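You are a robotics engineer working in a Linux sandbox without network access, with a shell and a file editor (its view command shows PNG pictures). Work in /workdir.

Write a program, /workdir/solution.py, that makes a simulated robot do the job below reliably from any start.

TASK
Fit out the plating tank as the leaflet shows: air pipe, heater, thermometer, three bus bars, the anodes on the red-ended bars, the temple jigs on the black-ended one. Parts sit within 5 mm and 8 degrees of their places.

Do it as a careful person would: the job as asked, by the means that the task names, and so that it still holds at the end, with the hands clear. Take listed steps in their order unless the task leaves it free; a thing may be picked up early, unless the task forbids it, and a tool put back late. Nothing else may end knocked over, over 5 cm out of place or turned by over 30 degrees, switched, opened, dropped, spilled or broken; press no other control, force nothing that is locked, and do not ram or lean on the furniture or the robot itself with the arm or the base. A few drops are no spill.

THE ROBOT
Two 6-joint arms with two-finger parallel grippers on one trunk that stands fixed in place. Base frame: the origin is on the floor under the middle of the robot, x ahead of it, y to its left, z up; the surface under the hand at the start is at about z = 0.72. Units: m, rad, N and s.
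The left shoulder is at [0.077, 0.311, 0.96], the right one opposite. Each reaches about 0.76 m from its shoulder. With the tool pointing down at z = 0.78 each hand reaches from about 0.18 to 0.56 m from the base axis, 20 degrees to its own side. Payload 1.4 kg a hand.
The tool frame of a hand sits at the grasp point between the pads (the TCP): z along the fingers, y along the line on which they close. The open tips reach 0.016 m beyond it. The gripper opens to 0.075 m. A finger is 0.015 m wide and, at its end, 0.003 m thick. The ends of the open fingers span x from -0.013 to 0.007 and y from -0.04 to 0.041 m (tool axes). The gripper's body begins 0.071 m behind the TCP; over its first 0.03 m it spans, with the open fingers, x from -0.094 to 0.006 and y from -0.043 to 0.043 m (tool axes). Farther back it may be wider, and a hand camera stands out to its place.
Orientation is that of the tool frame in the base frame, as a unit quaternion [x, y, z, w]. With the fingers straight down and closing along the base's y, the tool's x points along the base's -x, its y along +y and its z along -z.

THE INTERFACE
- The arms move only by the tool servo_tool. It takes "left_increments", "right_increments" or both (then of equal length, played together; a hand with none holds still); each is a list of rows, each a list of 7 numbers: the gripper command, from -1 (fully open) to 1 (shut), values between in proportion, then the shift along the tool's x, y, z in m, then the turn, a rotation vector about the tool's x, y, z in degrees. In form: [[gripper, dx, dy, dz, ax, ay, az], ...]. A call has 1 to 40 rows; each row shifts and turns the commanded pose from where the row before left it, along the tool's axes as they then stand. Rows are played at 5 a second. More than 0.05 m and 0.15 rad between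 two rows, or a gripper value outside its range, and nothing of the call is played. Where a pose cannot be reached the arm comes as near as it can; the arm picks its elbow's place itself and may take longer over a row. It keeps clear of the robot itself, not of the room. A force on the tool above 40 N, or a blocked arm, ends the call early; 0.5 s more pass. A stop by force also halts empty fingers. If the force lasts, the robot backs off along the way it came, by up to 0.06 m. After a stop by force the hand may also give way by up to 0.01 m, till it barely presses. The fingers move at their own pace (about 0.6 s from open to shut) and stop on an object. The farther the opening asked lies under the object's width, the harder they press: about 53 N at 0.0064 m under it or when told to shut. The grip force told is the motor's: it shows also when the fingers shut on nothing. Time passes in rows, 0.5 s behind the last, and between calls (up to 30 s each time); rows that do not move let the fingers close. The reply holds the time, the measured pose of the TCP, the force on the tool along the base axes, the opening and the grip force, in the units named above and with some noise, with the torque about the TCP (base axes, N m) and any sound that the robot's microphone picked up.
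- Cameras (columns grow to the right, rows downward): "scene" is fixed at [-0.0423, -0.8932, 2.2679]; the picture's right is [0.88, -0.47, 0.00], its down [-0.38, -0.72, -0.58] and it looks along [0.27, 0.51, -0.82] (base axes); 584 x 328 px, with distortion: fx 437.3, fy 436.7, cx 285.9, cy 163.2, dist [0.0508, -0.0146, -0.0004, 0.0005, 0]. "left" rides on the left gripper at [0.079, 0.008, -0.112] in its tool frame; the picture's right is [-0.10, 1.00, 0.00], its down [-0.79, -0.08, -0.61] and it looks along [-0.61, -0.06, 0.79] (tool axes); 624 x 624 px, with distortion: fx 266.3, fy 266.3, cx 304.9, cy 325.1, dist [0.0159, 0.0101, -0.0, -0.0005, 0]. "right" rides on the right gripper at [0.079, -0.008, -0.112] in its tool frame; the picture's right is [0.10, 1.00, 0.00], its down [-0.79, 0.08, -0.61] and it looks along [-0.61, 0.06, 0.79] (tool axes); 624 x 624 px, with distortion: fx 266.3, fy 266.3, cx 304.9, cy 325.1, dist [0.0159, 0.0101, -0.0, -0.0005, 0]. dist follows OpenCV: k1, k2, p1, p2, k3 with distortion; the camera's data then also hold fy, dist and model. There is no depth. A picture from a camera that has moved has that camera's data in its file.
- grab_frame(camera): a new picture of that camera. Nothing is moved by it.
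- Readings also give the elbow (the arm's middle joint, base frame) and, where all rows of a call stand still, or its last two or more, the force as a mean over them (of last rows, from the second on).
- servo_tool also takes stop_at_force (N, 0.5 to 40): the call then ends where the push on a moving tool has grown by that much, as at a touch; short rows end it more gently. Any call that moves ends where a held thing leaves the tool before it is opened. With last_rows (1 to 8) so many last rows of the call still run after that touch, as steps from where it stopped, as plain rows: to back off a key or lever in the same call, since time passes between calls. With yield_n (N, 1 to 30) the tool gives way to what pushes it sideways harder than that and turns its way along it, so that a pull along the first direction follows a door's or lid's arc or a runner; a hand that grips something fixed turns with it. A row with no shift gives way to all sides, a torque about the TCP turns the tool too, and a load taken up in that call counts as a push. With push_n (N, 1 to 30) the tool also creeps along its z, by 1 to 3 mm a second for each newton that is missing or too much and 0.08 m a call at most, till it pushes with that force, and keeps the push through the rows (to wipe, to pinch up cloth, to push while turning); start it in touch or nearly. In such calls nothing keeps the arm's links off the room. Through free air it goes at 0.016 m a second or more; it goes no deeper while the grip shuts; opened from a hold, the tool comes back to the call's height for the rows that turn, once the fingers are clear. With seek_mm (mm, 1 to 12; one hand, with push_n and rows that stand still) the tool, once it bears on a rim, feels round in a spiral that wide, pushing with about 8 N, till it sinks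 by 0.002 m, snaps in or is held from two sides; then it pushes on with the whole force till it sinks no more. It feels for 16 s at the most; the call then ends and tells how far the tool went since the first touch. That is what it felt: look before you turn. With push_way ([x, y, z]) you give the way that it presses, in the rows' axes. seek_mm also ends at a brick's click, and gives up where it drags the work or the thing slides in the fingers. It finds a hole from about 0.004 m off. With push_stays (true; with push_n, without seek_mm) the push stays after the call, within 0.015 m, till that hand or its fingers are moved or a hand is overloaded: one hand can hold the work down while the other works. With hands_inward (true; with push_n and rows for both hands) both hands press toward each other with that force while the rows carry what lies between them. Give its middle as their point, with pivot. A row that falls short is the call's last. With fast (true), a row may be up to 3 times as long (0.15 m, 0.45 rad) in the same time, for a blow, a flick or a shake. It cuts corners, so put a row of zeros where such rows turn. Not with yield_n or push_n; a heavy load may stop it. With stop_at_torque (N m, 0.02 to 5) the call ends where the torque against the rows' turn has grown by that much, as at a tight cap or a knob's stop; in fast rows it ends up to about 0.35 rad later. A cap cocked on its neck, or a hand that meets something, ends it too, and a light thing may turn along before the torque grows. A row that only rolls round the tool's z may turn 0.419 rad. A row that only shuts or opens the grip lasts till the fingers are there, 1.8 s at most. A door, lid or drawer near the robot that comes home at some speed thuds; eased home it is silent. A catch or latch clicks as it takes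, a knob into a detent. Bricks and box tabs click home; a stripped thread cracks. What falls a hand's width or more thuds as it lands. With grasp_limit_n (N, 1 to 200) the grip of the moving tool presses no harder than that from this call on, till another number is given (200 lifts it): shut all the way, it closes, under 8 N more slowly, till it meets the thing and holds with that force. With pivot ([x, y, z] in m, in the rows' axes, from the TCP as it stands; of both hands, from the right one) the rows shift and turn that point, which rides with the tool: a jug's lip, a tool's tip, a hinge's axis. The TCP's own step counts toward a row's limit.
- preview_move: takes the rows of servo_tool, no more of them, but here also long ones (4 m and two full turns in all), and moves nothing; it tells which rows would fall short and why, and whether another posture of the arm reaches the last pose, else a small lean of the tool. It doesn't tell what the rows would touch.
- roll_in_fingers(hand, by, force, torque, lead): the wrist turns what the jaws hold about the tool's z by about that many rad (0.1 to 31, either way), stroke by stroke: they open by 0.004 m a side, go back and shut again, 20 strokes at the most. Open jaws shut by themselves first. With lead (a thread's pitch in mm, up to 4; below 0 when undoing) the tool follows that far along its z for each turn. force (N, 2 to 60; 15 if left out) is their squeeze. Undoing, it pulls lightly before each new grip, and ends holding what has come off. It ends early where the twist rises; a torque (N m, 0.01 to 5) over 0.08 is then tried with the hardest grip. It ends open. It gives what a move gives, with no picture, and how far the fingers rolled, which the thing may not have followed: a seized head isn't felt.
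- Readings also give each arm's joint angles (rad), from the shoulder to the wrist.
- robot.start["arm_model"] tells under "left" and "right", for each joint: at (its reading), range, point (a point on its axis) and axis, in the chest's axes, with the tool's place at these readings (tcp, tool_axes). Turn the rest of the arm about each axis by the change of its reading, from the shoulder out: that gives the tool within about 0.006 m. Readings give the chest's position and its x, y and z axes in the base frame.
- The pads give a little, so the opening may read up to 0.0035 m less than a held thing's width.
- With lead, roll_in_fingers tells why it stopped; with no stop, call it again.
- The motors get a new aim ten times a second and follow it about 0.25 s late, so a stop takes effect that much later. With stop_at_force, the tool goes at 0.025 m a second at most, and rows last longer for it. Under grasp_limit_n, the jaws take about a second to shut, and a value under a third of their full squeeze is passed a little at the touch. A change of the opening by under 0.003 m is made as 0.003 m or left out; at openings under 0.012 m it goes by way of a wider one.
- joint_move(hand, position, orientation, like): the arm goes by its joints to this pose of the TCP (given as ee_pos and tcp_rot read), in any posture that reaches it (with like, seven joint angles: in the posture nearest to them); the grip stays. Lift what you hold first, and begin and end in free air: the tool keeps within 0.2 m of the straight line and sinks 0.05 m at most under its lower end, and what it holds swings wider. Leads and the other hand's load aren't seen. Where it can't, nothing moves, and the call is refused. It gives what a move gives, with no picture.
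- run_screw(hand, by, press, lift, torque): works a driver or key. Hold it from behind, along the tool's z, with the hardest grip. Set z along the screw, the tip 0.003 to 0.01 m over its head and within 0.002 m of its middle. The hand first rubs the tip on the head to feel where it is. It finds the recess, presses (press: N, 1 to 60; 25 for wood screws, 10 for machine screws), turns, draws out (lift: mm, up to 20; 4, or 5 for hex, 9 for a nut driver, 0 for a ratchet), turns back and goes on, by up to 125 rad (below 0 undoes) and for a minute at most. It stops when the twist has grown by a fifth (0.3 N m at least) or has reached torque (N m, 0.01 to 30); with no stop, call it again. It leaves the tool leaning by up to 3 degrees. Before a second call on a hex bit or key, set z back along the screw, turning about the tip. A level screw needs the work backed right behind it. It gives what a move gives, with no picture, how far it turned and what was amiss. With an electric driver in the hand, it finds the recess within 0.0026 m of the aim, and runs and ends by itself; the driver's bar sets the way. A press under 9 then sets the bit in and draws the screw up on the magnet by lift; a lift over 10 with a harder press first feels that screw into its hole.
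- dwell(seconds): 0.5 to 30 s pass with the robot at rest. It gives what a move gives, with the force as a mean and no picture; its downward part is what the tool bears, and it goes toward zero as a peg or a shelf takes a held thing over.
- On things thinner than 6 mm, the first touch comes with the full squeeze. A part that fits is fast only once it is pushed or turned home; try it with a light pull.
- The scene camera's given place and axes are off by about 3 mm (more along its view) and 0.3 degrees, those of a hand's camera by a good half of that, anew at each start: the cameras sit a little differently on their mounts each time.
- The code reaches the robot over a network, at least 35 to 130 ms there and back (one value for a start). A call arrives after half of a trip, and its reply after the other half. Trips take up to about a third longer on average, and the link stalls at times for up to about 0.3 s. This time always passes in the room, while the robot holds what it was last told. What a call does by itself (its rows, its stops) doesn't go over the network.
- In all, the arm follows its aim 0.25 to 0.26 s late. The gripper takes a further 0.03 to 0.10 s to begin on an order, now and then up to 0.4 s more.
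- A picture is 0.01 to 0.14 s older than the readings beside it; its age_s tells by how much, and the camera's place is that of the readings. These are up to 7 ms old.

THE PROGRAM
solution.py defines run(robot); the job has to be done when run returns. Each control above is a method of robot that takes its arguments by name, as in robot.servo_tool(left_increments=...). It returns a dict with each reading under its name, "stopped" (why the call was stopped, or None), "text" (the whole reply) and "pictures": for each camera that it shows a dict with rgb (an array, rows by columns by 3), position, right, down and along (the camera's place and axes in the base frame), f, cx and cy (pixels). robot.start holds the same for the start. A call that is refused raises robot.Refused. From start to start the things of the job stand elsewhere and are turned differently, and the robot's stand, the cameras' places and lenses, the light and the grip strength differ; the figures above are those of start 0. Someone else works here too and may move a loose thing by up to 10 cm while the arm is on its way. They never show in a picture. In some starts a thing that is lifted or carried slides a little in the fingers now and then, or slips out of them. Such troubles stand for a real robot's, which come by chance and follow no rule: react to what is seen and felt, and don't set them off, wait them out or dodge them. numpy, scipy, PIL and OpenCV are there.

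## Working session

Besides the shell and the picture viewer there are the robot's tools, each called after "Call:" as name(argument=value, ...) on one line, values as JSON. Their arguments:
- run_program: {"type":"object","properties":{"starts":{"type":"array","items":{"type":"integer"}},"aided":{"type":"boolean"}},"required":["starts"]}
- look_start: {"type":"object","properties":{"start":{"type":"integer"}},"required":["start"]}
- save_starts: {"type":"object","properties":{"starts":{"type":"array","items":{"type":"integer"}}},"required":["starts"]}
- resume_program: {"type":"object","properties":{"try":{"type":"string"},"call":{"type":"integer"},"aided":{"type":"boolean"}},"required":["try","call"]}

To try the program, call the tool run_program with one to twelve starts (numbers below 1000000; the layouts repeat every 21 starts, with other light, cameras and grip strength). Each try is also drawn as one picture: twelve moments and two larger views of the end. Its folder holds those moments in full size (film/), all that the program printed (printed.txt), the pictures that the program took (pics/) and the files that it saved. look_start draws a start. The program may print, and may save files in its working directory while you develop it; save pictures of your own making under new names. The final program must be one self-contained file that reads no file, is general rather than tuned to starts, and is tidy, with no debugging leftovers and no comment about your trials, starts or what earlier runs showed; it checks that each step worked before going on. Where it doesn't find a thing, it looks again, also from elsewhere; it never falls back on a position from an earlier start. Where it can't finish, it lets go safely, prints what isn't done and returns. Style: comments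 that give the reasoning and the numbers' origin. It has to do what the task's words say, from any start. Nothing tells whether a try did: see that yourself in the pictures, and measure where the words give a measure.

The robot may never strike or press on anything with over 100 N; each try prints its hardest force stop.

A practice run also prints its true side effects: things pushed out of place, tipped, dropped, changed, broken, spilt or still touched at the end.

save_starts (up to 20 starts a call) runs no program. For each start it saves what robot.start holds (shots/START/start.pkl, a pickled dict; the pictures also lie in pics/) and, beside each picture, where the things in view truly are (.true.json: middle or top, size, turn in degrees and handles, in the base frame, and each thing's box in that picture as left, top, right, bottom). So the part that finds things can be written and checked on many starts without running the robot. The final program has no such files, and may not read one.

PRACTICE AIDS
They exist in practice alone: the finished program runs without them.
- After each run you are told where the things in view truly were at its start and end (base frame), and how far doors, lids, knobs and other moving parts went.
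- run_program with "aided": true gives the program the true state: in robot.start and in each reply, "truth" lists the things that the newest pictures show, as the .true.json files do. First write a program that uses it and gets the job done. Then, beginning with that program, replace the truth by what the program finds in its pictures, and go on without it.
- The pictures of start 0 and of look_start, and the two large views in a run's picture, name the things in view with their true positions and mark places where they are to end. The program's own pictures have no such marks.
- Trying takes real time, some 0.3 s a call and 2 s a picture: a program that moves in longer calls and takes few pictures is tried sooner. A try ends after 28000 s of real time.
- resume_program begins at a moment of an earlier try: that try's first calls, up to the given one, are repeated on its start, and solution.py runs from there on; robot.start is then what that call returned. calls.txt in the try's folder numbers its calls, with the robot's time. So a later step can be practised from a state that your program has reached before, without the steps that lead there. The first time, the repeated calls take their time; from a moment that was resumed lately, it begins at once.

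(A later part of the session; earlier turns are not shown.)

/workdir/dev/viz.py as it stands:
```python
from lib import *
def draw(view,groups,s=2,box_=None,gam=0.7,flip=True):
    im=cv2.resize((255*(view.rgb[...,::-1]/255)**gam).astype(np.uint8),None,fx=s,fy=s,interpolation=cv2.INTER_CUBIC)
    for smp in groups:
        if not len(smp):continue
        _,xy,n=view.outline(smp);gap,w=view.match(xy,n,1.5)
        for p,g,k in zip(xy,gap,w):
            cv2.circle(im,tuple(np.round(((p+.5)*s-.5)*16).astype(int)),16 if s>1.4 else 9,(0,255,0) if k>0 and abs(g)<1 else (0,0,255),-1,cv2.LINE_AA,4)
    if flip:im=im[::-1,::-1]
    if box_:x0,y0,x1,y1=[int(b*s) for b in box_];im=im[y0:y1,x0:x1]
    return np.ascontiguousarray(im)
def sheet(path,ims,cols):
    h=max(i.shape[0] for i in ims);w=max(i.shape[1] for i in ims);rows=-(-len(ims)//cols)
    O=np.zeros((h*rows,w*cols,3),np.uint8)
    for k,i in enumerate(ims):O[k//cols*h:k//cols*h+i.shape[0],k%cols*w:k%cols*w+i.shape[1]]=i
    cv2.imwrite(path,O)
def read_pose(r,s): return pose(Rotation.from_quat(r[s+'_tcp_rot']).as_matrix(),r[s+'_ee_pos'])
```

```bash
cd /workdir && cat src/60_scene.py; cat dev/rec.py dev/x_trace.py dev/x_run.py dev/x_drop.py dev/build.sh
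```

```text
# ------------------------------------------------------------ what stands where

ANYWHERE = slack(150, 150, 0.3, 0.1, 0.1, 30)
ASTRAY = slack(6, 6, 6, 8, 5, 5)  # a part that has missed its seat
FEWEST_SAMPLES = 20
# A thing that is where the fit puts it shows about 0.75 of its edges. Chance gives 0.25,
# and a fit that has slid along the thing's own long edges up to 0.6.
SEEN, SURE = 0.45, 0.62


class Thing(Frame):
    def __init__(self, table, name, shape):
        super().__init__(table.belief, table, np.eye(4), ANYWHERE)
        self.name, self.shape, self.lost = name, shape, True

    @property
    def located(self):
        return not self.lost and self.parent.located


class Part(Thing):
    """A thing that is to be fitted. Its home is where it is kept beforehand, its seat where it last rested."""

    def __init__(self, table, name, shape, home=None):
        super().__init__(table, name, shape)
        self.kind, self.home, self.seat = KINDS[name], home, None
        if home:
            self.rest_in(home)

    def rest_in(self, seat):
        self.assume(seat.fixture, seat.local @ turn("x", self.kind.hang), self.kind.play)
        self.seat, self.lost = seat, False

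    def sits_in(self, seat):
        """The task allows 5 mm and 8 degrees; some of that is kept back for errors of measurement.

        Each end is judged by itself: a bar that is perched on one wall is 6 mm high there."""
        resting, ends = seat.pose @ turn("x", self.kind.hang), self.kind.tips * [1, 1, 0]
        along, across, up = np.abs(apply(inv(resting) @ self.pose, ends) - ends).max(0) / MM
        return (self.located and self.parent is seat.fixture and along < 4.5 and np.hypot(across, up) < 3.5
                and angle_between(self.pose, resting) < 7)


class Seat:
    """A place for a part on a fixture, in mm from the fixture's origin or from another one."""

    def __init__(self, fixture, u, v, z, origin=np.eye(4)):
        self.fixture, self.u, self.v, self.z, self.origin = fixture, u, v, z, origin

    @property
    def local(self):
        return self.origin @ shift(self.u, self.v, self.z)

    @property
    def pose(self):
        return self.fixture.pose @ self.local


class BarSeat(Seat):
    """A hook's place on a bus bar in the tank. The bar has some play in its notches."""

    def __init__(self, tank, bar, u):
        super().__init__(tank, u, 0, 125.7)
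        self.bar = bar

    @property
    def local(self):
        u, v, _ = apply(self.bar.value, (self.u * MM, 0, 7.7 * MM)) / MM
        return shift((u + self.u) / 2, v, self.z)


class Scene:
    """The things on the table, and the means to find and measure them in pictures."""

    def __init__(self, belief, arms):
        self.belief, self.arms = belief, arms
        self.table = table = Frame(belief, None, np.eye(4), np.zeros(6))
        self.tank = Thing(table, "tank", TANK)
        self.anode_stand = Thing(table, "anode stand", ANODE_STAND)
        self.jig_stand = Thing(table, "jig stand", JIG_STAND)
        self.holder = Thing(table, "heater holder", HOLDER)
        self.rest = Thing(table, "bar rest", BAR_REST)
        self.pipe = Part(table, "air pipe", PIPE)
        self.heater = Part(table, "heater", HEATER, Seat(self.holder, -25, 0, 103.7))
        self.thermometer = Part(table, "thermometer", THERMOMETER, Seat(self.holder, 25, 0, 103.7))
        self.bars = [Part(table, "bus bar", BAR, Seat(self.rest, 0, v, 20)) for v in (30, 0, -30)]
        self.anodes = [Part(table, "anode", ANODE, Seat(self.anode_stand, u, v, 117.7))
                       for v in (-35, 35) for u in (37, -37)]
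        self.jigs = [Part(table, "jig", JIG, Seat(self.jig_stand, 0, v, 117.7)) for v in (-35, 35)]
        self.fixtures = [self.tank, self.anode_stand, self.jig_stand, self.holder, self.rest]
        self.things = [frame for frame in belief.frames if isinstance(frame, Thing)]

    def load_of(self, fixture):
        return [t for t in self.things if t.parent is fixture and not t.lost]

    def shapes(self, without=()):
        return [(t.shape, t.pose) for t in self.things if t.located and t not in without]

    def jostle(self, fixture):
        """Nothing is screwed down: a touch may shift a fixture a little, and its load within its play."""
        if fixture is not self.table:
            fixture.loosen(slack(0.6, 0.6, 0, 0, 0, 0.3))
            for part in self.load_of(fixture):
                part.loosen(0.25 * part.kind.play)

    def take(self, arm, part, skew):
        """The closing pads square a part up and centre it. That also tells where the camera sits on the hand."""
        fixture, part.value = part.parent, part.value @ turn("x", skew)
        part.hand_to(arm.hand)
        part.loosen(slack(0.5, 3, 0.5, 1.5, 1, 1.5), inv(part.value))
        across, point = part.value[1, :3], part.kind.point
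        J = np.r_[across, np.cross(point, across)][None] @ part.relative_to(arm.hand)
        self.belief.update(J, self.belief.spread(J), -apply(part.value, point)[1:2], (0.3 * MM) ** 2)
        arm.held, arm.first_hold = part, part.value
        self.jostle(fixture)

    def leave(self, arm, seat):
        self.jostle(seat.fixture)
        arm.held.rest_in(seat)
        arm.held = None
        arm.links.shake(size=2)

    # -- measuring

    def edges(self, view, camera, things):
        """For each of these things, the edge samples that the camera should see."""
        view.pose = camera.pose
        shapes, arms = {t: (t.shape, t.pose) for t in self.things if t.located}, [arm.shapes() for arm in self.arms]
        return {t: view.visible([(t.shape, t.pose)], sum(arms, [shapes[o] for o in shapes if o is not t]))
                for t in things}

    def hits(self, view, camera, things):
        return view.hits(np.vstack(list(self.edges(view, camera, things).values())))

    def support(self, view, camera, things):
        """The share of their edges that the picture shows; 0 if too few are in sight to tell."""
        hits = self.hits(view, camera, things)
        return hits.mean() if len(hits) >= FEWEST_SAMPLES else 0.0

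    def agreement(self, view, camera):
        """How many more edge samples of the whole scene the picture shows than chance would.

        Taken over everything, a thing gains nothing by borrowing the edges of what it hides."""
        return (self.hits(view, camera, [t for t in self.things if t.located]) - 0.35).sum()

    def spread(self, camera, things):
        """How the things' poses against the camera hang on the belief's errors, and their covariance.

        The added slack stands for the errors of the models themselves."""
        J = np.vstack([t.relative_to(camera) for t in things])
        return J, self.belief.spread(J) + np.diag(np.tile(slack(0.15, 0.15, 0.15, 0.07, 0.07, 0.07), len(things)) ** 2)

    def in_sight(self, view, camera, things):
        """Those of the things that show, the best seen first; their samples; their poses."""
        groups = self.edges(view, camera, things)
        things = sorted((t for t in things if len(groups[t]) >= FEWEST_SAMPLES), key=lambda t: -len(groups[t]))
        return things, [groups[t] for t in things], np.array([t.pose for t in things])

    def observe(self, view, camera, things, within=np.inf):
        """Fit the things to a picture, all at once, and correct the belief by those that fit."""
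        things, groups, frames = self.in_sight(view, camera, things)
        if not things:
            return
        # First guesses move them all as one, since it is the camera that is least sure.
        before, (J, spread) = self.belief.save(), self.spread(camera, things)
        fits = [view.fit(groups, frames, spread, spread[:, :6] @ np.linalg.solve(spread[:6, :6], guess), scale)
                for guess, scale in view.fine_guesses(np.vstack(groups), frames[0], spread[:6, :6], within)]
        x, _, groups = max(fits, key=lambda fit: view.hits(np.vstack(fit[2])).mean()
                           - 0.003 * fit[0] @ np.linalg.solve(spread, fit[0]))
        # From there other edges may be in sight, so the fit that counts starts afresh.
        # It is repeated without any thing that then proves doubtful.
        trusted = [t for t, samples in zip(things, groups) if view.hits(samples).mean() > SEEN - 0.1]
        while trusted:
            rows = np.repeat([t in trusted for t in things], 6)
            self.belief.update(J[rows], spread[rows][:, rows], x[rows], spread[rows][:, rows])
            shown, groups, frames = self.in_sight(view, camera, trusted)
            if shown:
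                J_there, spread_there = self.spread(camera, shown)
                more, narrowed, groups = view.fit(groups, frames, spread_there, np.zeros(len(J_there)), 1)
                shown = [t for t, samples in zip(shown, groups) if view.hits(samples).mean() > SEEN]
            if len(shown) == len(trusted):
                self.belief.update(J_there, spread_there, more, narrowed)
                return
            self.belief.restore(before)
            trusted = shown

    def observe_loose(self, view, camera, part, likely, unlikely):
        """Measure a part that has most likely kept its place. False if it should show and does not.

        likely and unlikely are (change to the belief, share of the part's edges that it has to
        win): a freer fit always wins some from grain and model errors. The unlikely change
        is tried only if the part's fit is poor without it."""
        def outcome(change, share):
            self.belief.restore(before)
            change()
            self.observe(view, camera, [part])
            merit = self.agreement(view, camera) - share * (count + 100)
            return merit, self.hits(view, camera, [part]), self.belief.save()

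        before, count = self.belief.save(), len(self.hits(view, camera, [part]))
        if count < 2 * FEWEST_SAMPLES:  # it is behind something
            return True
        best = max((outcome(*option) for option in [(lambda: None, 0), *likely]), key=lambda result: result[0])
        if best[1].sum() < SURE * len(best[1]):
            best = max(best, outcome(*unlikely), key=lambda result: result[0])
        self.belief.restore(best[2])
        return best[1].sum() > (SEEN - 0.1) * len(best[1])

    def observe_resting(self, view, camera, part):
        """Distant pictures may have led the fit astray, so it is also tried afresh from the seat."""
        return self.observe_loose(view, camera, part, [(lambda: part.rest_in(part.seat), 0.02)],
                                  (lambda: part.loosen(ASTRAY), 0.1))

    def observe_held(self, view, arm):
        """A part that slips sinks between the pads; one that touches something swings about them."""
        part, tool = arm.held, inv(arm.held.value)
        likely = [(lambda: part.loosen(slack(0.5, 0.5, 9, 1, 1, 0.3), pose(p=tool[:3, 3])), 0.07),
                  (lambda: part.loosen(slack(0.7, 0.1, 0.7, 0.3, 4, 0.3), tool), 0.06)]
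        return self.observe_loose(view, arm.camera, part, likely,
                                  (lambda: part.loosen(slack(7, 0.2, 7, 1, 8, 1), tool), 0.13))

    def tell_bars_apart(self, view, camera):
        """The bar with the least red end caps is the black one."""
        caps = np.array([(s * x, 0, 9.4) for s in (-1, 1) for x in range(140, 157, 4)]) * MM
        blinds = self.shapes(self.bars) + [s for arm in self.arms for s in arm.shapes()]
        view.pose = camera.pose
        colours = [view.colours(apply(bar.pose, caps), blinds) for bar in self.bars]
        if min(map(len, colours)) >= 4:
            redness = [np.median(c[:, 0] / c.sum(1)) for c in colours]
            if sorted(redness)[1] > min(redness) + 0.1:
                for bar, value in zip(self.bars, redness):
                    bar.shape = BLACK_BAR if value == min(redness) else RED_BAR

    def anchor(self, view, camera, without):
        """Measure all that is in sight, and follow what was moved.

        Returns, for the things on the table that show well, the share of their edges that were found."""
        self.observe(view, camera, [t for t in self.things if t.located and t not in without])
        supports = {}
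        for thing in self.load_of(self.table):
            hits = self.hits(view, camera, [thing] + self.load_of(thing))
            if len(hits) > 3 * FEWEST_SAMPLES:
                supports[thing] = self.follow(view, camera, thing, hits.mean())
        return supports

    # -- finding

    def follow(self, view, camera, thing, support):
        """If its fit is doubtful, take a clearly better one nearby or up to 10 cm away."""
        needed, last = max(SEEN, support) + 0.1, thing.pose
        around = [last @ shift(x, y) for x in (-80, 0, 80) for y in (-80, 0, 80)]
        for seeds, cell in (([last], slack(12, 12, 0.1, 0.1, 0.1, 4)), (around, slack(24, 24, 0.1, 0.1, 0.1, 12))):
            if support < SURE:
                support = self.search(view, camera, thing, seeds, cell, max(needed, support + 0.02)) or support
        return support

    def search(self, view, camera, thing, seeds, cell, needed):
        """Look for a thing standing on the table, in cells of this spread round the seed poses.

        Returns the share of its edges that were found, or None if that is less than needed."""
        before, was_lost, group = self.belief.save(), thing.lost, [thing] + self.load_of(thing)
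        view.pose = camera.pose
        others = self.shapes(group)
        blinds = others + [s for arm in self.arms for s in arm.shapes()]
        layout = [(t.shape, inv(thing.pose) @ t.pose) for t in group]
        candidates = []
        for seed in seeds:
            if not view.inside(view.project(apply(seed, thing.shape.corners))).any():
                continue
            samples = view.visible([(shape, seed @ M) for shape, M in layout], blinds)
            if len(samples) > 3 * FEWEST_SAMPLES:
                guesses = view.guesses(samples, seed, np.diag(cell ** 2), 2 if len(seeds) > 1 else 5, 1500)
                candidates += [(score * len(samples) ** 0.25, seed @ screw(x)) for score, x, _ in guesses]
        tried, best = [], (0, before)
        for _, M in sorted(candidates, key=lambda candidate: -candidate[0]):
            if len(tried) == 6 or best[0] > 0.75:
                break
            if any(distance(M, other) < 8 * MM and angle_between(M, other) < 6 for other in tried):
                continue
            if clearance([(thing.shape, M)], others) < -8 * MM:
                continue
            tried.append(M)
            thing.assume(self.table, on_table(*M[:2, 3], yaw_of(M)), ANYWHERE)
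            thing.lost = False
            self.observe(view, camera, group, within=5)
            # A few edges that peep out from behind something else prove little.
            hits = self.hits(view, camera, group)
            alone = len(view.visible([(t.shape, t.pose) for t in group]))
            support = hits.sum() / max(len(hits), 0.6 * alone, 4 * FEWEST_SAMPLES)
            best = max(best, (support, self.belief.save()), key=lambda result: result[0])
            self.belief.restore(before)
        found = best[0] >= needed
        self.belief.restore(best[1] if found else before)
        thing.lost = was_lost and not found
        if found and isinstance(thing, Part):
            thing.seat = Seat(self.table, 0, 0, 0, thing.value)
        return best[0] if found else None

    def search_table(self, view, camera, thing):
        """Anywhere within reach, turned up to 50 degrees either way from facing the robot."""
        seeds = [on_table(x, y, yaw) for x in (0.36, 0.48, 0.6) for y in np.arange(-0.54, 0.45, 0.12)
                 for yaw in (-123, -90, -57)]
        view.pose = camera.pose
        seeds = [M for M in seeds if view.inside(view.project(apply(M, [thing.shape.centre])))[0]]
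        support = self.search(view, camera, thing, seeds, slack(36, 36, 0.1, 0.1, 0.1, 10), 0.5)
        if support and support < 0.75:
            self.search(view, camera, thing, [thing.pose], slack(12, 12, 0.1, 0.1, 0.1, 4), support + 0.03)

    def search_seats(self, view, camera, part, seats):
        """Look for a lost part in or near these seats."""
        before, last = self.belief.save(), part.seat
        best = self.agreement(view, camera) + 15, before, None
        for seat, sigmas in itertools.product(seats, (2 * part.kind.play, ASTRAY, 2 * ASTRAY)):
            part.rest_in(seat)
            part.loosen(sigmas)
            self.observe(view, camera, [part])
            agreement = self.agreement(view, camera)
            if agreement > best[0] and self.support(view, camera, [part]) > SEEN + 0.1:
                best = agreement + 10, self.belief.save(), seat
            self.belief.restore(before)
        self.belief.restore(best[1])
        part.seat, part.lost = best[2] or last, best[2] is None
import pickle as _pk, time as _time, traceback as _tb
class Recorder:
    def __init__(s,robot):
        s._r=robot;s.start=robot.start;s.Refused=robot.Refused;s._f=open('log.pkl','wb');_pk.dump(robot.start,s._f);s.n=0;s.last=robot.start
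    def __getattr__(s,name):
        def call(**k):
            s.n+=1
            try:r=getattr(s._r,name)(**k)
            except s.Refused as e:
                _pk.dump((name,k,str(e)),s._f);s._f.flush();raise
            o=dict(r)
            if o.get('pictures'):o['pictures']={c:dict(p,rgb=cv2.imencode('.png',p['rgb'],[cv2.IMWRITE_PNG_COMPRESSION,1])[1]) for c,p in o['pictures'].items()}
            _pk.dump((name,k,o),s._f);s._f.flush();s.last=r
            return r
        return call
import os as _os
_T=open('trace.txt','w')
def _log(*a):print(*a,file=_T,flush=True)
def _f(v,k=1):return '['+' '.join('%.*f'%(k,x) for x in v)+']'
def _d(D):return _f(D[:3,3]/MM)+_f(np.degrees(rotvec(D)))
def _draw(view,groups,s=1):
    im=cv2.resize((255*(view.rgb[...,::-1]/255)**.7).astype(np.uint8),None,fx=s,fy=s,interpolation=cv2.INTER_CUBIC)
    for smp in groups:
        if not len(smp):continue
        _,xy,n=view.outline(smp);gap,w=view.match(xy,n,1.5)
        for p,g,k in zip(xy,gap,w):
            cv2.circle(im,tuple(np.round(((p+.5)*s-.5)*16).astype(int)),10,(0,255,0) if k>0 and abs(g)<1 else (0,0,255),-1,cv2.LINE_AA,4)
    return np.ascontiguousarray(im[::-1,::-1])
class _S:seat=None;part=None;job=None;sup={}
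def _wrap(cls,name,after=None,before=None):
    f=getattr(cls,name)
    def g(s,*a,**k):
        if before:before(s,*a,**k)
        r=f(s,*a,**k)
        if after:after(s,r,*a,**k)
        return r
    setattr(cls,name,g)
def _n():return _S.job.left.robot.n
def _play(s,r,commands,*a,**k):
    L=s.robot.last
    _log('    %d %s play%d at'%(_n(),s.side[0],len(commands)),_f(s.read[:3,3]/MM,0),'miss',_f((s.read[:3,3]-s.aim[:3,3])/MM),_f(np.degrees(rotvec(s.read@inv(s.aim)))),
         'trim',_f(s.trim/MM),'F',_f(L[s.side+'_wrist_force'],0),'w %.1f'%s.opening,L['stopped'] or '',L.get('sound','') or '')
_wrap(Arm,'play',_play)
def _look(s,r,arm,*a):
    _S.arm=arm;_S.t=_n()
    _log('  %d LOOK %s'%(_n(),arm.side[0]),' '.join('%s %.2f'%(t.name[:5],v) for t,v in s.supports.items()));_pic()
def _pic():
    s=_S.job;_os.makedirs('look',exist_ok=True)
    cv2.imwrite('look/%04d.jpg'%_n(),_draw(s.view,s.scene.edges(s.view,_S.arm.camera,[t for t in s.scene.things if t.located]).values()))
_wrap(Job,'look',_look)
_SN=open('snap.pkl','wb')
def _snap(a,r):
    j=_S.job;F=j.belief.frames;ix=lambda f:None if f is None else F.index(f)
    _pk.dump(dict(n=_n(),side=a.side,cov=j.belief.cov,frames=[(ix(f.parent),f.value,getattr(f,'lost',None)) for f in F],
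        bars=[(b.shape is RED_BAR)+2*(b.shape is BLACK_BAR) for b in j.scene.bars],arms=[(x.links.q,x.opening,ix(x.held)) for x in j.arms]),_SN);_SN.flush()
_wrap(Arm,'picture',_snap)
def print(*a,file=None,flush=False,_p=print):
    if file:_p(*a,file=file,flush=True)
    else:
        _p('%d SAY'%_n(),*a,file=_T,flush=True)
        if not a[0].startswith('Trying'):_p(*a)
def _loose(sc,r,view,camera,p,*a):
    s=_S.job;arm=_S.arm;_pic()
    txt='      = %s %.2f%s'%(p.name,sc.support(view,camera,[p]),'' if r else ' UNSEEN')
    if not _S.seat and not getattr(_S,'plan',None):txt+=' seat'+_d(inv(p.seat.pose)@p.pose)
    if _S.seat:txt+=' seat'+_d(inv(_S.seat.pose)@p.pose)+' sd'+_f(np.sqrt(np.diag(s.belief.spread(p.relative_to(s.scene.tank))))[:3]/MM)
    if getattr(_S,'plan',None):txt+=' grip'+_d(inv(p.pose)@arm.hand.pose@inv(_S.plan.grip)@pose(p=_S.plan.grip[:3,3])@pose(p=-_S.plan.grip[:3,3]))
    T=[t for t in arm.robot.last.get('truth',[]) if p.name in t['name']]
    if T:
        c=apply(p.pose,p.shape.centre-[0,0,.003*(p.name in('heater','thermometer'))]);t=min(T,key=lambda t:np.linalg.norm(c-t['centre']))
        txt+=' true'+_f((t['centre']-c)/MM)+' tilt %s'%t['tilt']
    _log(txt)
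_wrap(Scene,'observe_loose',_loose)
def _pick(s,part,plan):
    _S.plan=plan;_S.seat=None;z=plan.grip[:3,2]
    _log('%d PICK %s %s az %.0f tilt %.0f lean %d'%(_n(),part.name,plan.arm.side,np.degrees(np.arctan2(z[1],z[0])),np.degrees(np.arccos(-z[2])),plan.lean))
_wrap(Job,'pick',before=_pick)
def _put(s,plan):_S.seat=plan.seat;_log('%d PUT %s %s u %.0f v %.0f lean %d'%(_n(),plan.arm.held.name,getattr(plan.seat.fixture,'name','table'),*(plan.seat.local[:2,3]/MM),plan.lean))
_wrap(Job,'put',before=_put)
def _init(s,r,*a):_S.job=s
_wrap(Job,'__init__',_init)
def _audit(s,*a):_S.seat=_S.plan=None;_log('%d AUDIT'%_n())
_wrap(Job,'audit',before=_audit)
_wrap(Job,'find_part',lambda s,r,st:_log('%d FOUND'%_n(),st.part.name,_d(inv(st.part.seat.pose)@st.part.pose)),lambda s,st:_log('%d FIND'%_n(),st.name))
_wrap(Job,'find_fixture',before=lambda s,f:_log('%d FIND'%_n(),f.name))
_run=run
def _score(robot):
    T=robot.grab_frame(camera='scene').get('truth')
    if not T:return
    j=_S.job;tank=[t for t in T if t['name']=='plating tank'][0]
    M=on_table(*tank['centre'][:2],yaw_of(j.scene.tank.pose));out=[];worst=0
    for st in j.steps():
        p=st.part;L=st.seat.local
        if isinstance(st.seat,BarSeat):L=shift(st.seat.u,round(L[1,3]/.048)*48,125.7)
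        c=apply(L@turn('x',p.kind.hang),p.shape.centre-[0,0,.003*(p.name in('heater','thermometer'))])
        C=[t for t in T if p.name in t['name'] and 'holder' not in t['name'] and 'stand' not in t['name']]
        if not C:out.append(st.name+' ?');continue
        t=min(C,key=lambda t:np.linalg.norm(apply(inv(M),t['centre'])-c));e=(apply(inv(M),t['centre'])-c)/MM
        dy=(t['yaw']-tank['yaw']+90)%180-90;worst=max(worst,np.linalg.norm(e))
        out.append('%s%s y%d t%d'%(st.name,_f(e),dy,t['tilt']))
    _log('SCORE',' | '.join(out))
    S0={t['name']:t for t in robot.start.get('truth',[])}
    mv=['%s %.0f/%d'%(t['name'][:5],1e3*np.linalg.norm(np.subtract(t['centre'],S0[t['name']]['centre'])),t['yaw']-S0[t['name']]['yaw']) for t in T if t['name'] in S0 and t['name'] in('plating tank','anode stand','jig stand','heater holder','bar rest')]
    print('worst %.1f mm; moved '%worst+', '.join(mv)+'; calls %d'%_n())
def run(robot):
    try:
        R=Recorder(robot);_run(R);_log('END');_score(R)
    except (Exception,SystemExit):print('CRASH '+_tb.format_exc()[-500:])
def _drops(s):
    rng=np.random.default_rng(int(abs(s.left.robot.start['right_ee_pos'][0])*1e5)+int(s.left.robot.start['pictures']['left']['f']*100))
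    s.survey();steps=s.steps()
    for b,st in zip(s.scene.bars,steps[3:6]):pass
    for st in steps[:8]+steps[10:11]:
        part=st.part
        try:
            if st.name.endswith('anode'):st=st._replace(seat=Seat(s.scene.tank,-50,-48,125.7),spare_seats=())
            if st.name.endswith('jig'):st=st._replace(seat=Seat(s.scene.tank,60,0,125.7))
            plan=s.plan(st);arm=plan.arm
            lo,hi={'air pipe':(30,140),'heater':(88,150),'thermometer':(88,150),'bus bar':(15,140),'anode':(30,150),'jig':(30,150)}[part.name]
            want=rng.uniform(lo,hi);out=part.kind.way_out;src=part.pose
            if want<out[-1][2]:part.kind.way_out=[r for r in out if r[2]<want]+[(*out[-1][:2],want,out[-1][3])]
            try:s.pick(part,plan)
            finally:part.kind.way_out=out
            if want>out[-1][2]:
                way=s.planner.route(arm,raised(poses_in(plan.seat,part.kind,plan.lean)[0]@inv(part.value),12))
                d=np.cumsum([distance(a,b) for a,b in zip([arm.hand.pose]+way,way)])/MM
                k=max(1,int((d<want-out[-1][2]).sum()));arm.go(way[:k])
            rel=inv(src)@part.pose
            arm.open_to(40);arm.wait(1.5)
            arm.held=None;part.hand_to(s.scene.table);part.lost=True
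            _S.plan=_S.seat=None
            s.withdraw(arm);s.look(arm);T=list(arm.robot.last.get('truth',[]))
            for k in(0,1):
                s.travel(arm,LOOKOUTS[arm.side][k]);s.look(arm);T+=arm.robot.last.get('truth',[])
            c=apply(src,part.shape.centre);known=[apply(t.pose,t.shape.centre) for t in s.scene.things if t.located and t.name==part.name]+getattr(s,'fallen',[])
            T=[t for t in T if part.name in t['name'] and 'stand' not in t['name'] and 'holder' not in t['name'] and all(np.linalg.norm(k-t['centre'])>.005 for k in known)]
            t=min(T,key=lambda t:np.linalg.norm(c-t['centre'])) if T else None
            if t:s.fallen=getattr(s,'fallen',[])+[np.array(t['centre'])]
            print('DROP',part.name,'from',_f(rel[:3,3]/MM,0),'->',t and _f(src[:3,:3].T@(t['centre']-c)/MM,0)+' yaw %d tilt %d z %.3f'%(t['yaw']-yaw_of(src),t['tilt'],t['centre'][2]),'n',_n())
            s.scene.search_seats(s.view,arm.camera,part,[part.seat])
        except Trouble as e:
            print('skip',part.name,str(e))
            if s.busy.held:s.busy.open_to(40);s.busy.held=None;part.hand_to(s.scene.table);part.lost=True
            s.withdraw(s.busy)
Job.fit_out=_drops
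Job.finish=lambda s:None
_score=lambda r:None
cd /workdir; python3 - "$@" <<'P'
import glob,sys
parts=[open(f).read().strip('\n') for f in sorted(glob.glob('src/*.py'))]
open('dev/lib.py','w').write('\n\n\n'.join(parts)+'\n')
extra=[open(f).read() for f in sys.argv[1:] if f!='final']
if sys.argv[1:]: open('solution.py','w').write('\n\n\n'.join(parts+extra)+'\n')
P
```

```bash
cd /workdir && cat dev/tr.sh dev/show.py dev/snap.py dev/truth.py; grep -nE "SAY|FIND|FOUND|SCORE|PICK|PUT" runs/021_start34/trace.txt | head -60
```

```text
# tr.sh RUN from to [all]: trace lines between call numbers
awk -v a=$2 -v b=$3 -v all=$4 '{if($1 ~ /^[0-9]+$/)n=$1; if(n>=a&&n<=b&&(all!=""||($0!~/play/&&$0!~/LOOK/)))print (($1=="=")?n:"") $0}' /workdir/runs/$1/trace.txt | sed 's/  */ /g; s/-0\.0/0/g; s/\b0\.0\b/0/g' | cut -c1-190
import sys,os,cv2,numpy as np
sys.path.insert(0,'dev')
from viz import sheet
run=sys.argv[1];ns=[a for a in sys.argv[2:] if a.isdigit()]
have=sorted(int(f[:4]) for f in os.listdir('runs/%s/look'%run));ims=[]
for n in ns:
    n=max(h for h in have if h<=int(n))
    im=cv2.imread('runs/%s/look/%04d.jpg'%(run,n))
    im=im[170:] if 'full' not in sys.argv else im
    cv2.putText(im,str(n),(5,20),0,.6,(255,255,0),2);ims.append(im)
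sheet('v/a.png',ims,3)
# Rebuilds the job as it stood before a look of a recorded run.
import sys,pickle;sys.path.insert(0,'/workdir/dev')
from viz import *
import lib
class Run:
    def __init__(s,name):
        s.name=name;f=open('/workdir/runs/%s/log.pkl'%name,'rb');s.start=pickle.load(f);s.calls=[]
        while True:
            try:s.calls.append(pickle.load(f))
            except EOFError:break
        f=open('/workdir/runs/%s/snap.pkl'%name,'rb');s.snaps={}
        while True:
            try:d=pickle.load(f);s.snaps[d['n']]=d
            except EOFError:break
        s.job=Job(s)
    def picture(s,n):
        p=s.calls[n-1][2]['pictures'][s.snaps[n]['side']];return dict(p,rgb=cv2.imdecode(p['rgb'],1))
    def truth(s,n):return s.calls[n-1][2].get('truth',[])
    def at(s,n,view=True):
        d=s.snaps[n];j=s.job;F=j.belief.frames;j.belief.cov=d['cov']
        for f,(p,v,l) in zip(F,d['frames']):
            f.parent=None if p is None else F[p];f.value=v
            if l is not None:f.lost=l
        for b,k in zip(j.scene.bars,d['bars']):b.shape=[BAR,RED_BAR,BLACK_BAR][k]
        for a,(q,o,h) in zip(j.arms,d['arms']):
            a.links.q=q;a.links._terms=a.links.terms(q);a.opening=o;a.held=None if h is None else F[h]
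        arm=j.left if d['side']=='left' else j.right
        if view:j.view=View(s.picture(n))
        return j,arm
    def true_error(s,n,p):
        T=[t for t in s.truth(n) if p.name in t['name']]
        if not T:return None,None
        c=apply(p.pose,p.shape.centre-[0,0,.003*(p.name in('heater','thermometer'))]);t=min(T,key=lambda t:np.linalg.norm(c-t['centre']))
        return (t['centre']-c)/MM,t
def f1(v,k=1):return '['+' '.join('%.*f'%(k,x) for x in v)+']'
def dd(D):return f1(D[:3,3]/MM)+f1(np.degrees(rotvec(D)))
# truth.py RUN n.. : true centres of parts in the true tank frame at those calls
import sys,pickle,numpy as np
def calls_of(run):
    f=open('runs/%s/log.pkl'%run,'rb');start=pickle.load(f);calls=[]
    while True:
        try:n,k,o=pickle.load(f)
        except EOFError:break
        if isinstance(o,dict):o.pop('pictures',None)
        calls.append((n,k,o))
    return start,calls
if __name__=='__main__':
    st,C=calls_of(sys.argv[1]);print(C[int(sys.argv[2])-1][2]['truth'][:3])
13:18 PICK air pipe right az 120 tilt 43 lean 0
44:48 PUT air pipe tank u 0 v 0 lean 0
91:95 PICK heater left az 70 tilt 40 lean 0
133:136 PUT heater tank u -111 v 26 lean 0
184:186 PICK thermometer right az 130 tilt 37 lean 0
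226:227 PUT thermometer tank u 111 v 26 lean 0
230:230 SAY Trying again: the tank has been moved.
231:230 PUT thermometer tank u 111 v 26 lean 0
281:279 PICK bus bar right az 180 tilt 31 lean 14
315:312 PUT bus bar tank u 0 v 48 lean 14
362:358 SAY Trying again: the bus bar is held up on its way in.
363:358 PUT bus bar tank u 0 v 48 lean 14
409:403 SAY Trying again: the bus bar is held up on its way in.
410:403 PUT bus bar tank u 0 v 48 lean 12
456:448 SAY Trying again: the bus bar is held up on its way in.
457:448 PUT bus bar tank u 0 v 48 lean 8
506:496 SAY Trying again: the bus bar is held up on its way in.
508:497 PUT bus bar bar rest u 0 v 30 lean 0
565:554 PICK bus bar right az 180 tilt 25 lean 18
595:583 PUT bus bar tank u 0 v 48 lean 18
639:626 SAY Trying again: the bus bar is held up on its way in.
640:626 PUT bus bar tank u 0 v 48 lean 14
687:672 SAY Trying again: the bus bar is held up on its way in.
688:672 PUT bus bar tank u 0 v 48 lean 12
738:721 SAY Trying again: the bus bar is held up on its way in.
739:721 PUT bus bar tank u 0 v 48 lean 10
787:768 SAY Trying again: the bus bar is held up on its way in.
788:768 PUT bus bar bar rest u 0 v 30 lean 0
845:825 PICK bus bar right az 180 tilt 28 lean 16
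876:855 PUT bus bar tank u 0 v 48 lean 16
921:899 SAY Trying again: the bus bar is held up on its way in.
922:899 PUT bus bar tank u 0 v 48 lean 12
970:946 SAY Trying again: the bus bar is held up on its way in.
971:946 SAY Giving up: the bus bar would not go into its place.
972:946 PUT bus bar bar rest u 0 v 30 lean 0
1030:1003 SAY Not done: far red bar, black bar, near red bar, far right anode, far left anode, near right anode, near left anode, right jig, left jig.
1032:SCORE air pipe[-0.6 0.9 -0.0] y0 t0 | heater[0.8 1.4 -0.0] y1 t0 | thermometer[0.1 -1.3 1.8] y0 t0 | far red bar[-31.1 -188.4 -97.7] y-2 t0 | black bar[-31.1 -140.4 -97.7] y-2 t0 | near red bar[-31.1 -92.4 -97.7] y-2 t0 | far right anode[-305.4 -68.9 -7.6] y24 t4 | far left anode[-205.4 -68.9 -7.6] y24 t4 | near right anode[-305.4 -20.9 -7.6] y24 t4 | near left anode[-205.4 -20.9 -7.6] y24 t4 | right jig[175.3 23.1 -7.8] y4 t2 | left jig[295.3 23.1 -7.8] y4 t2
1033:1004 SAY worst 313.1 mm; moved plati 0/0, heate 0/0, jig s 1/-1; calls 1004
```

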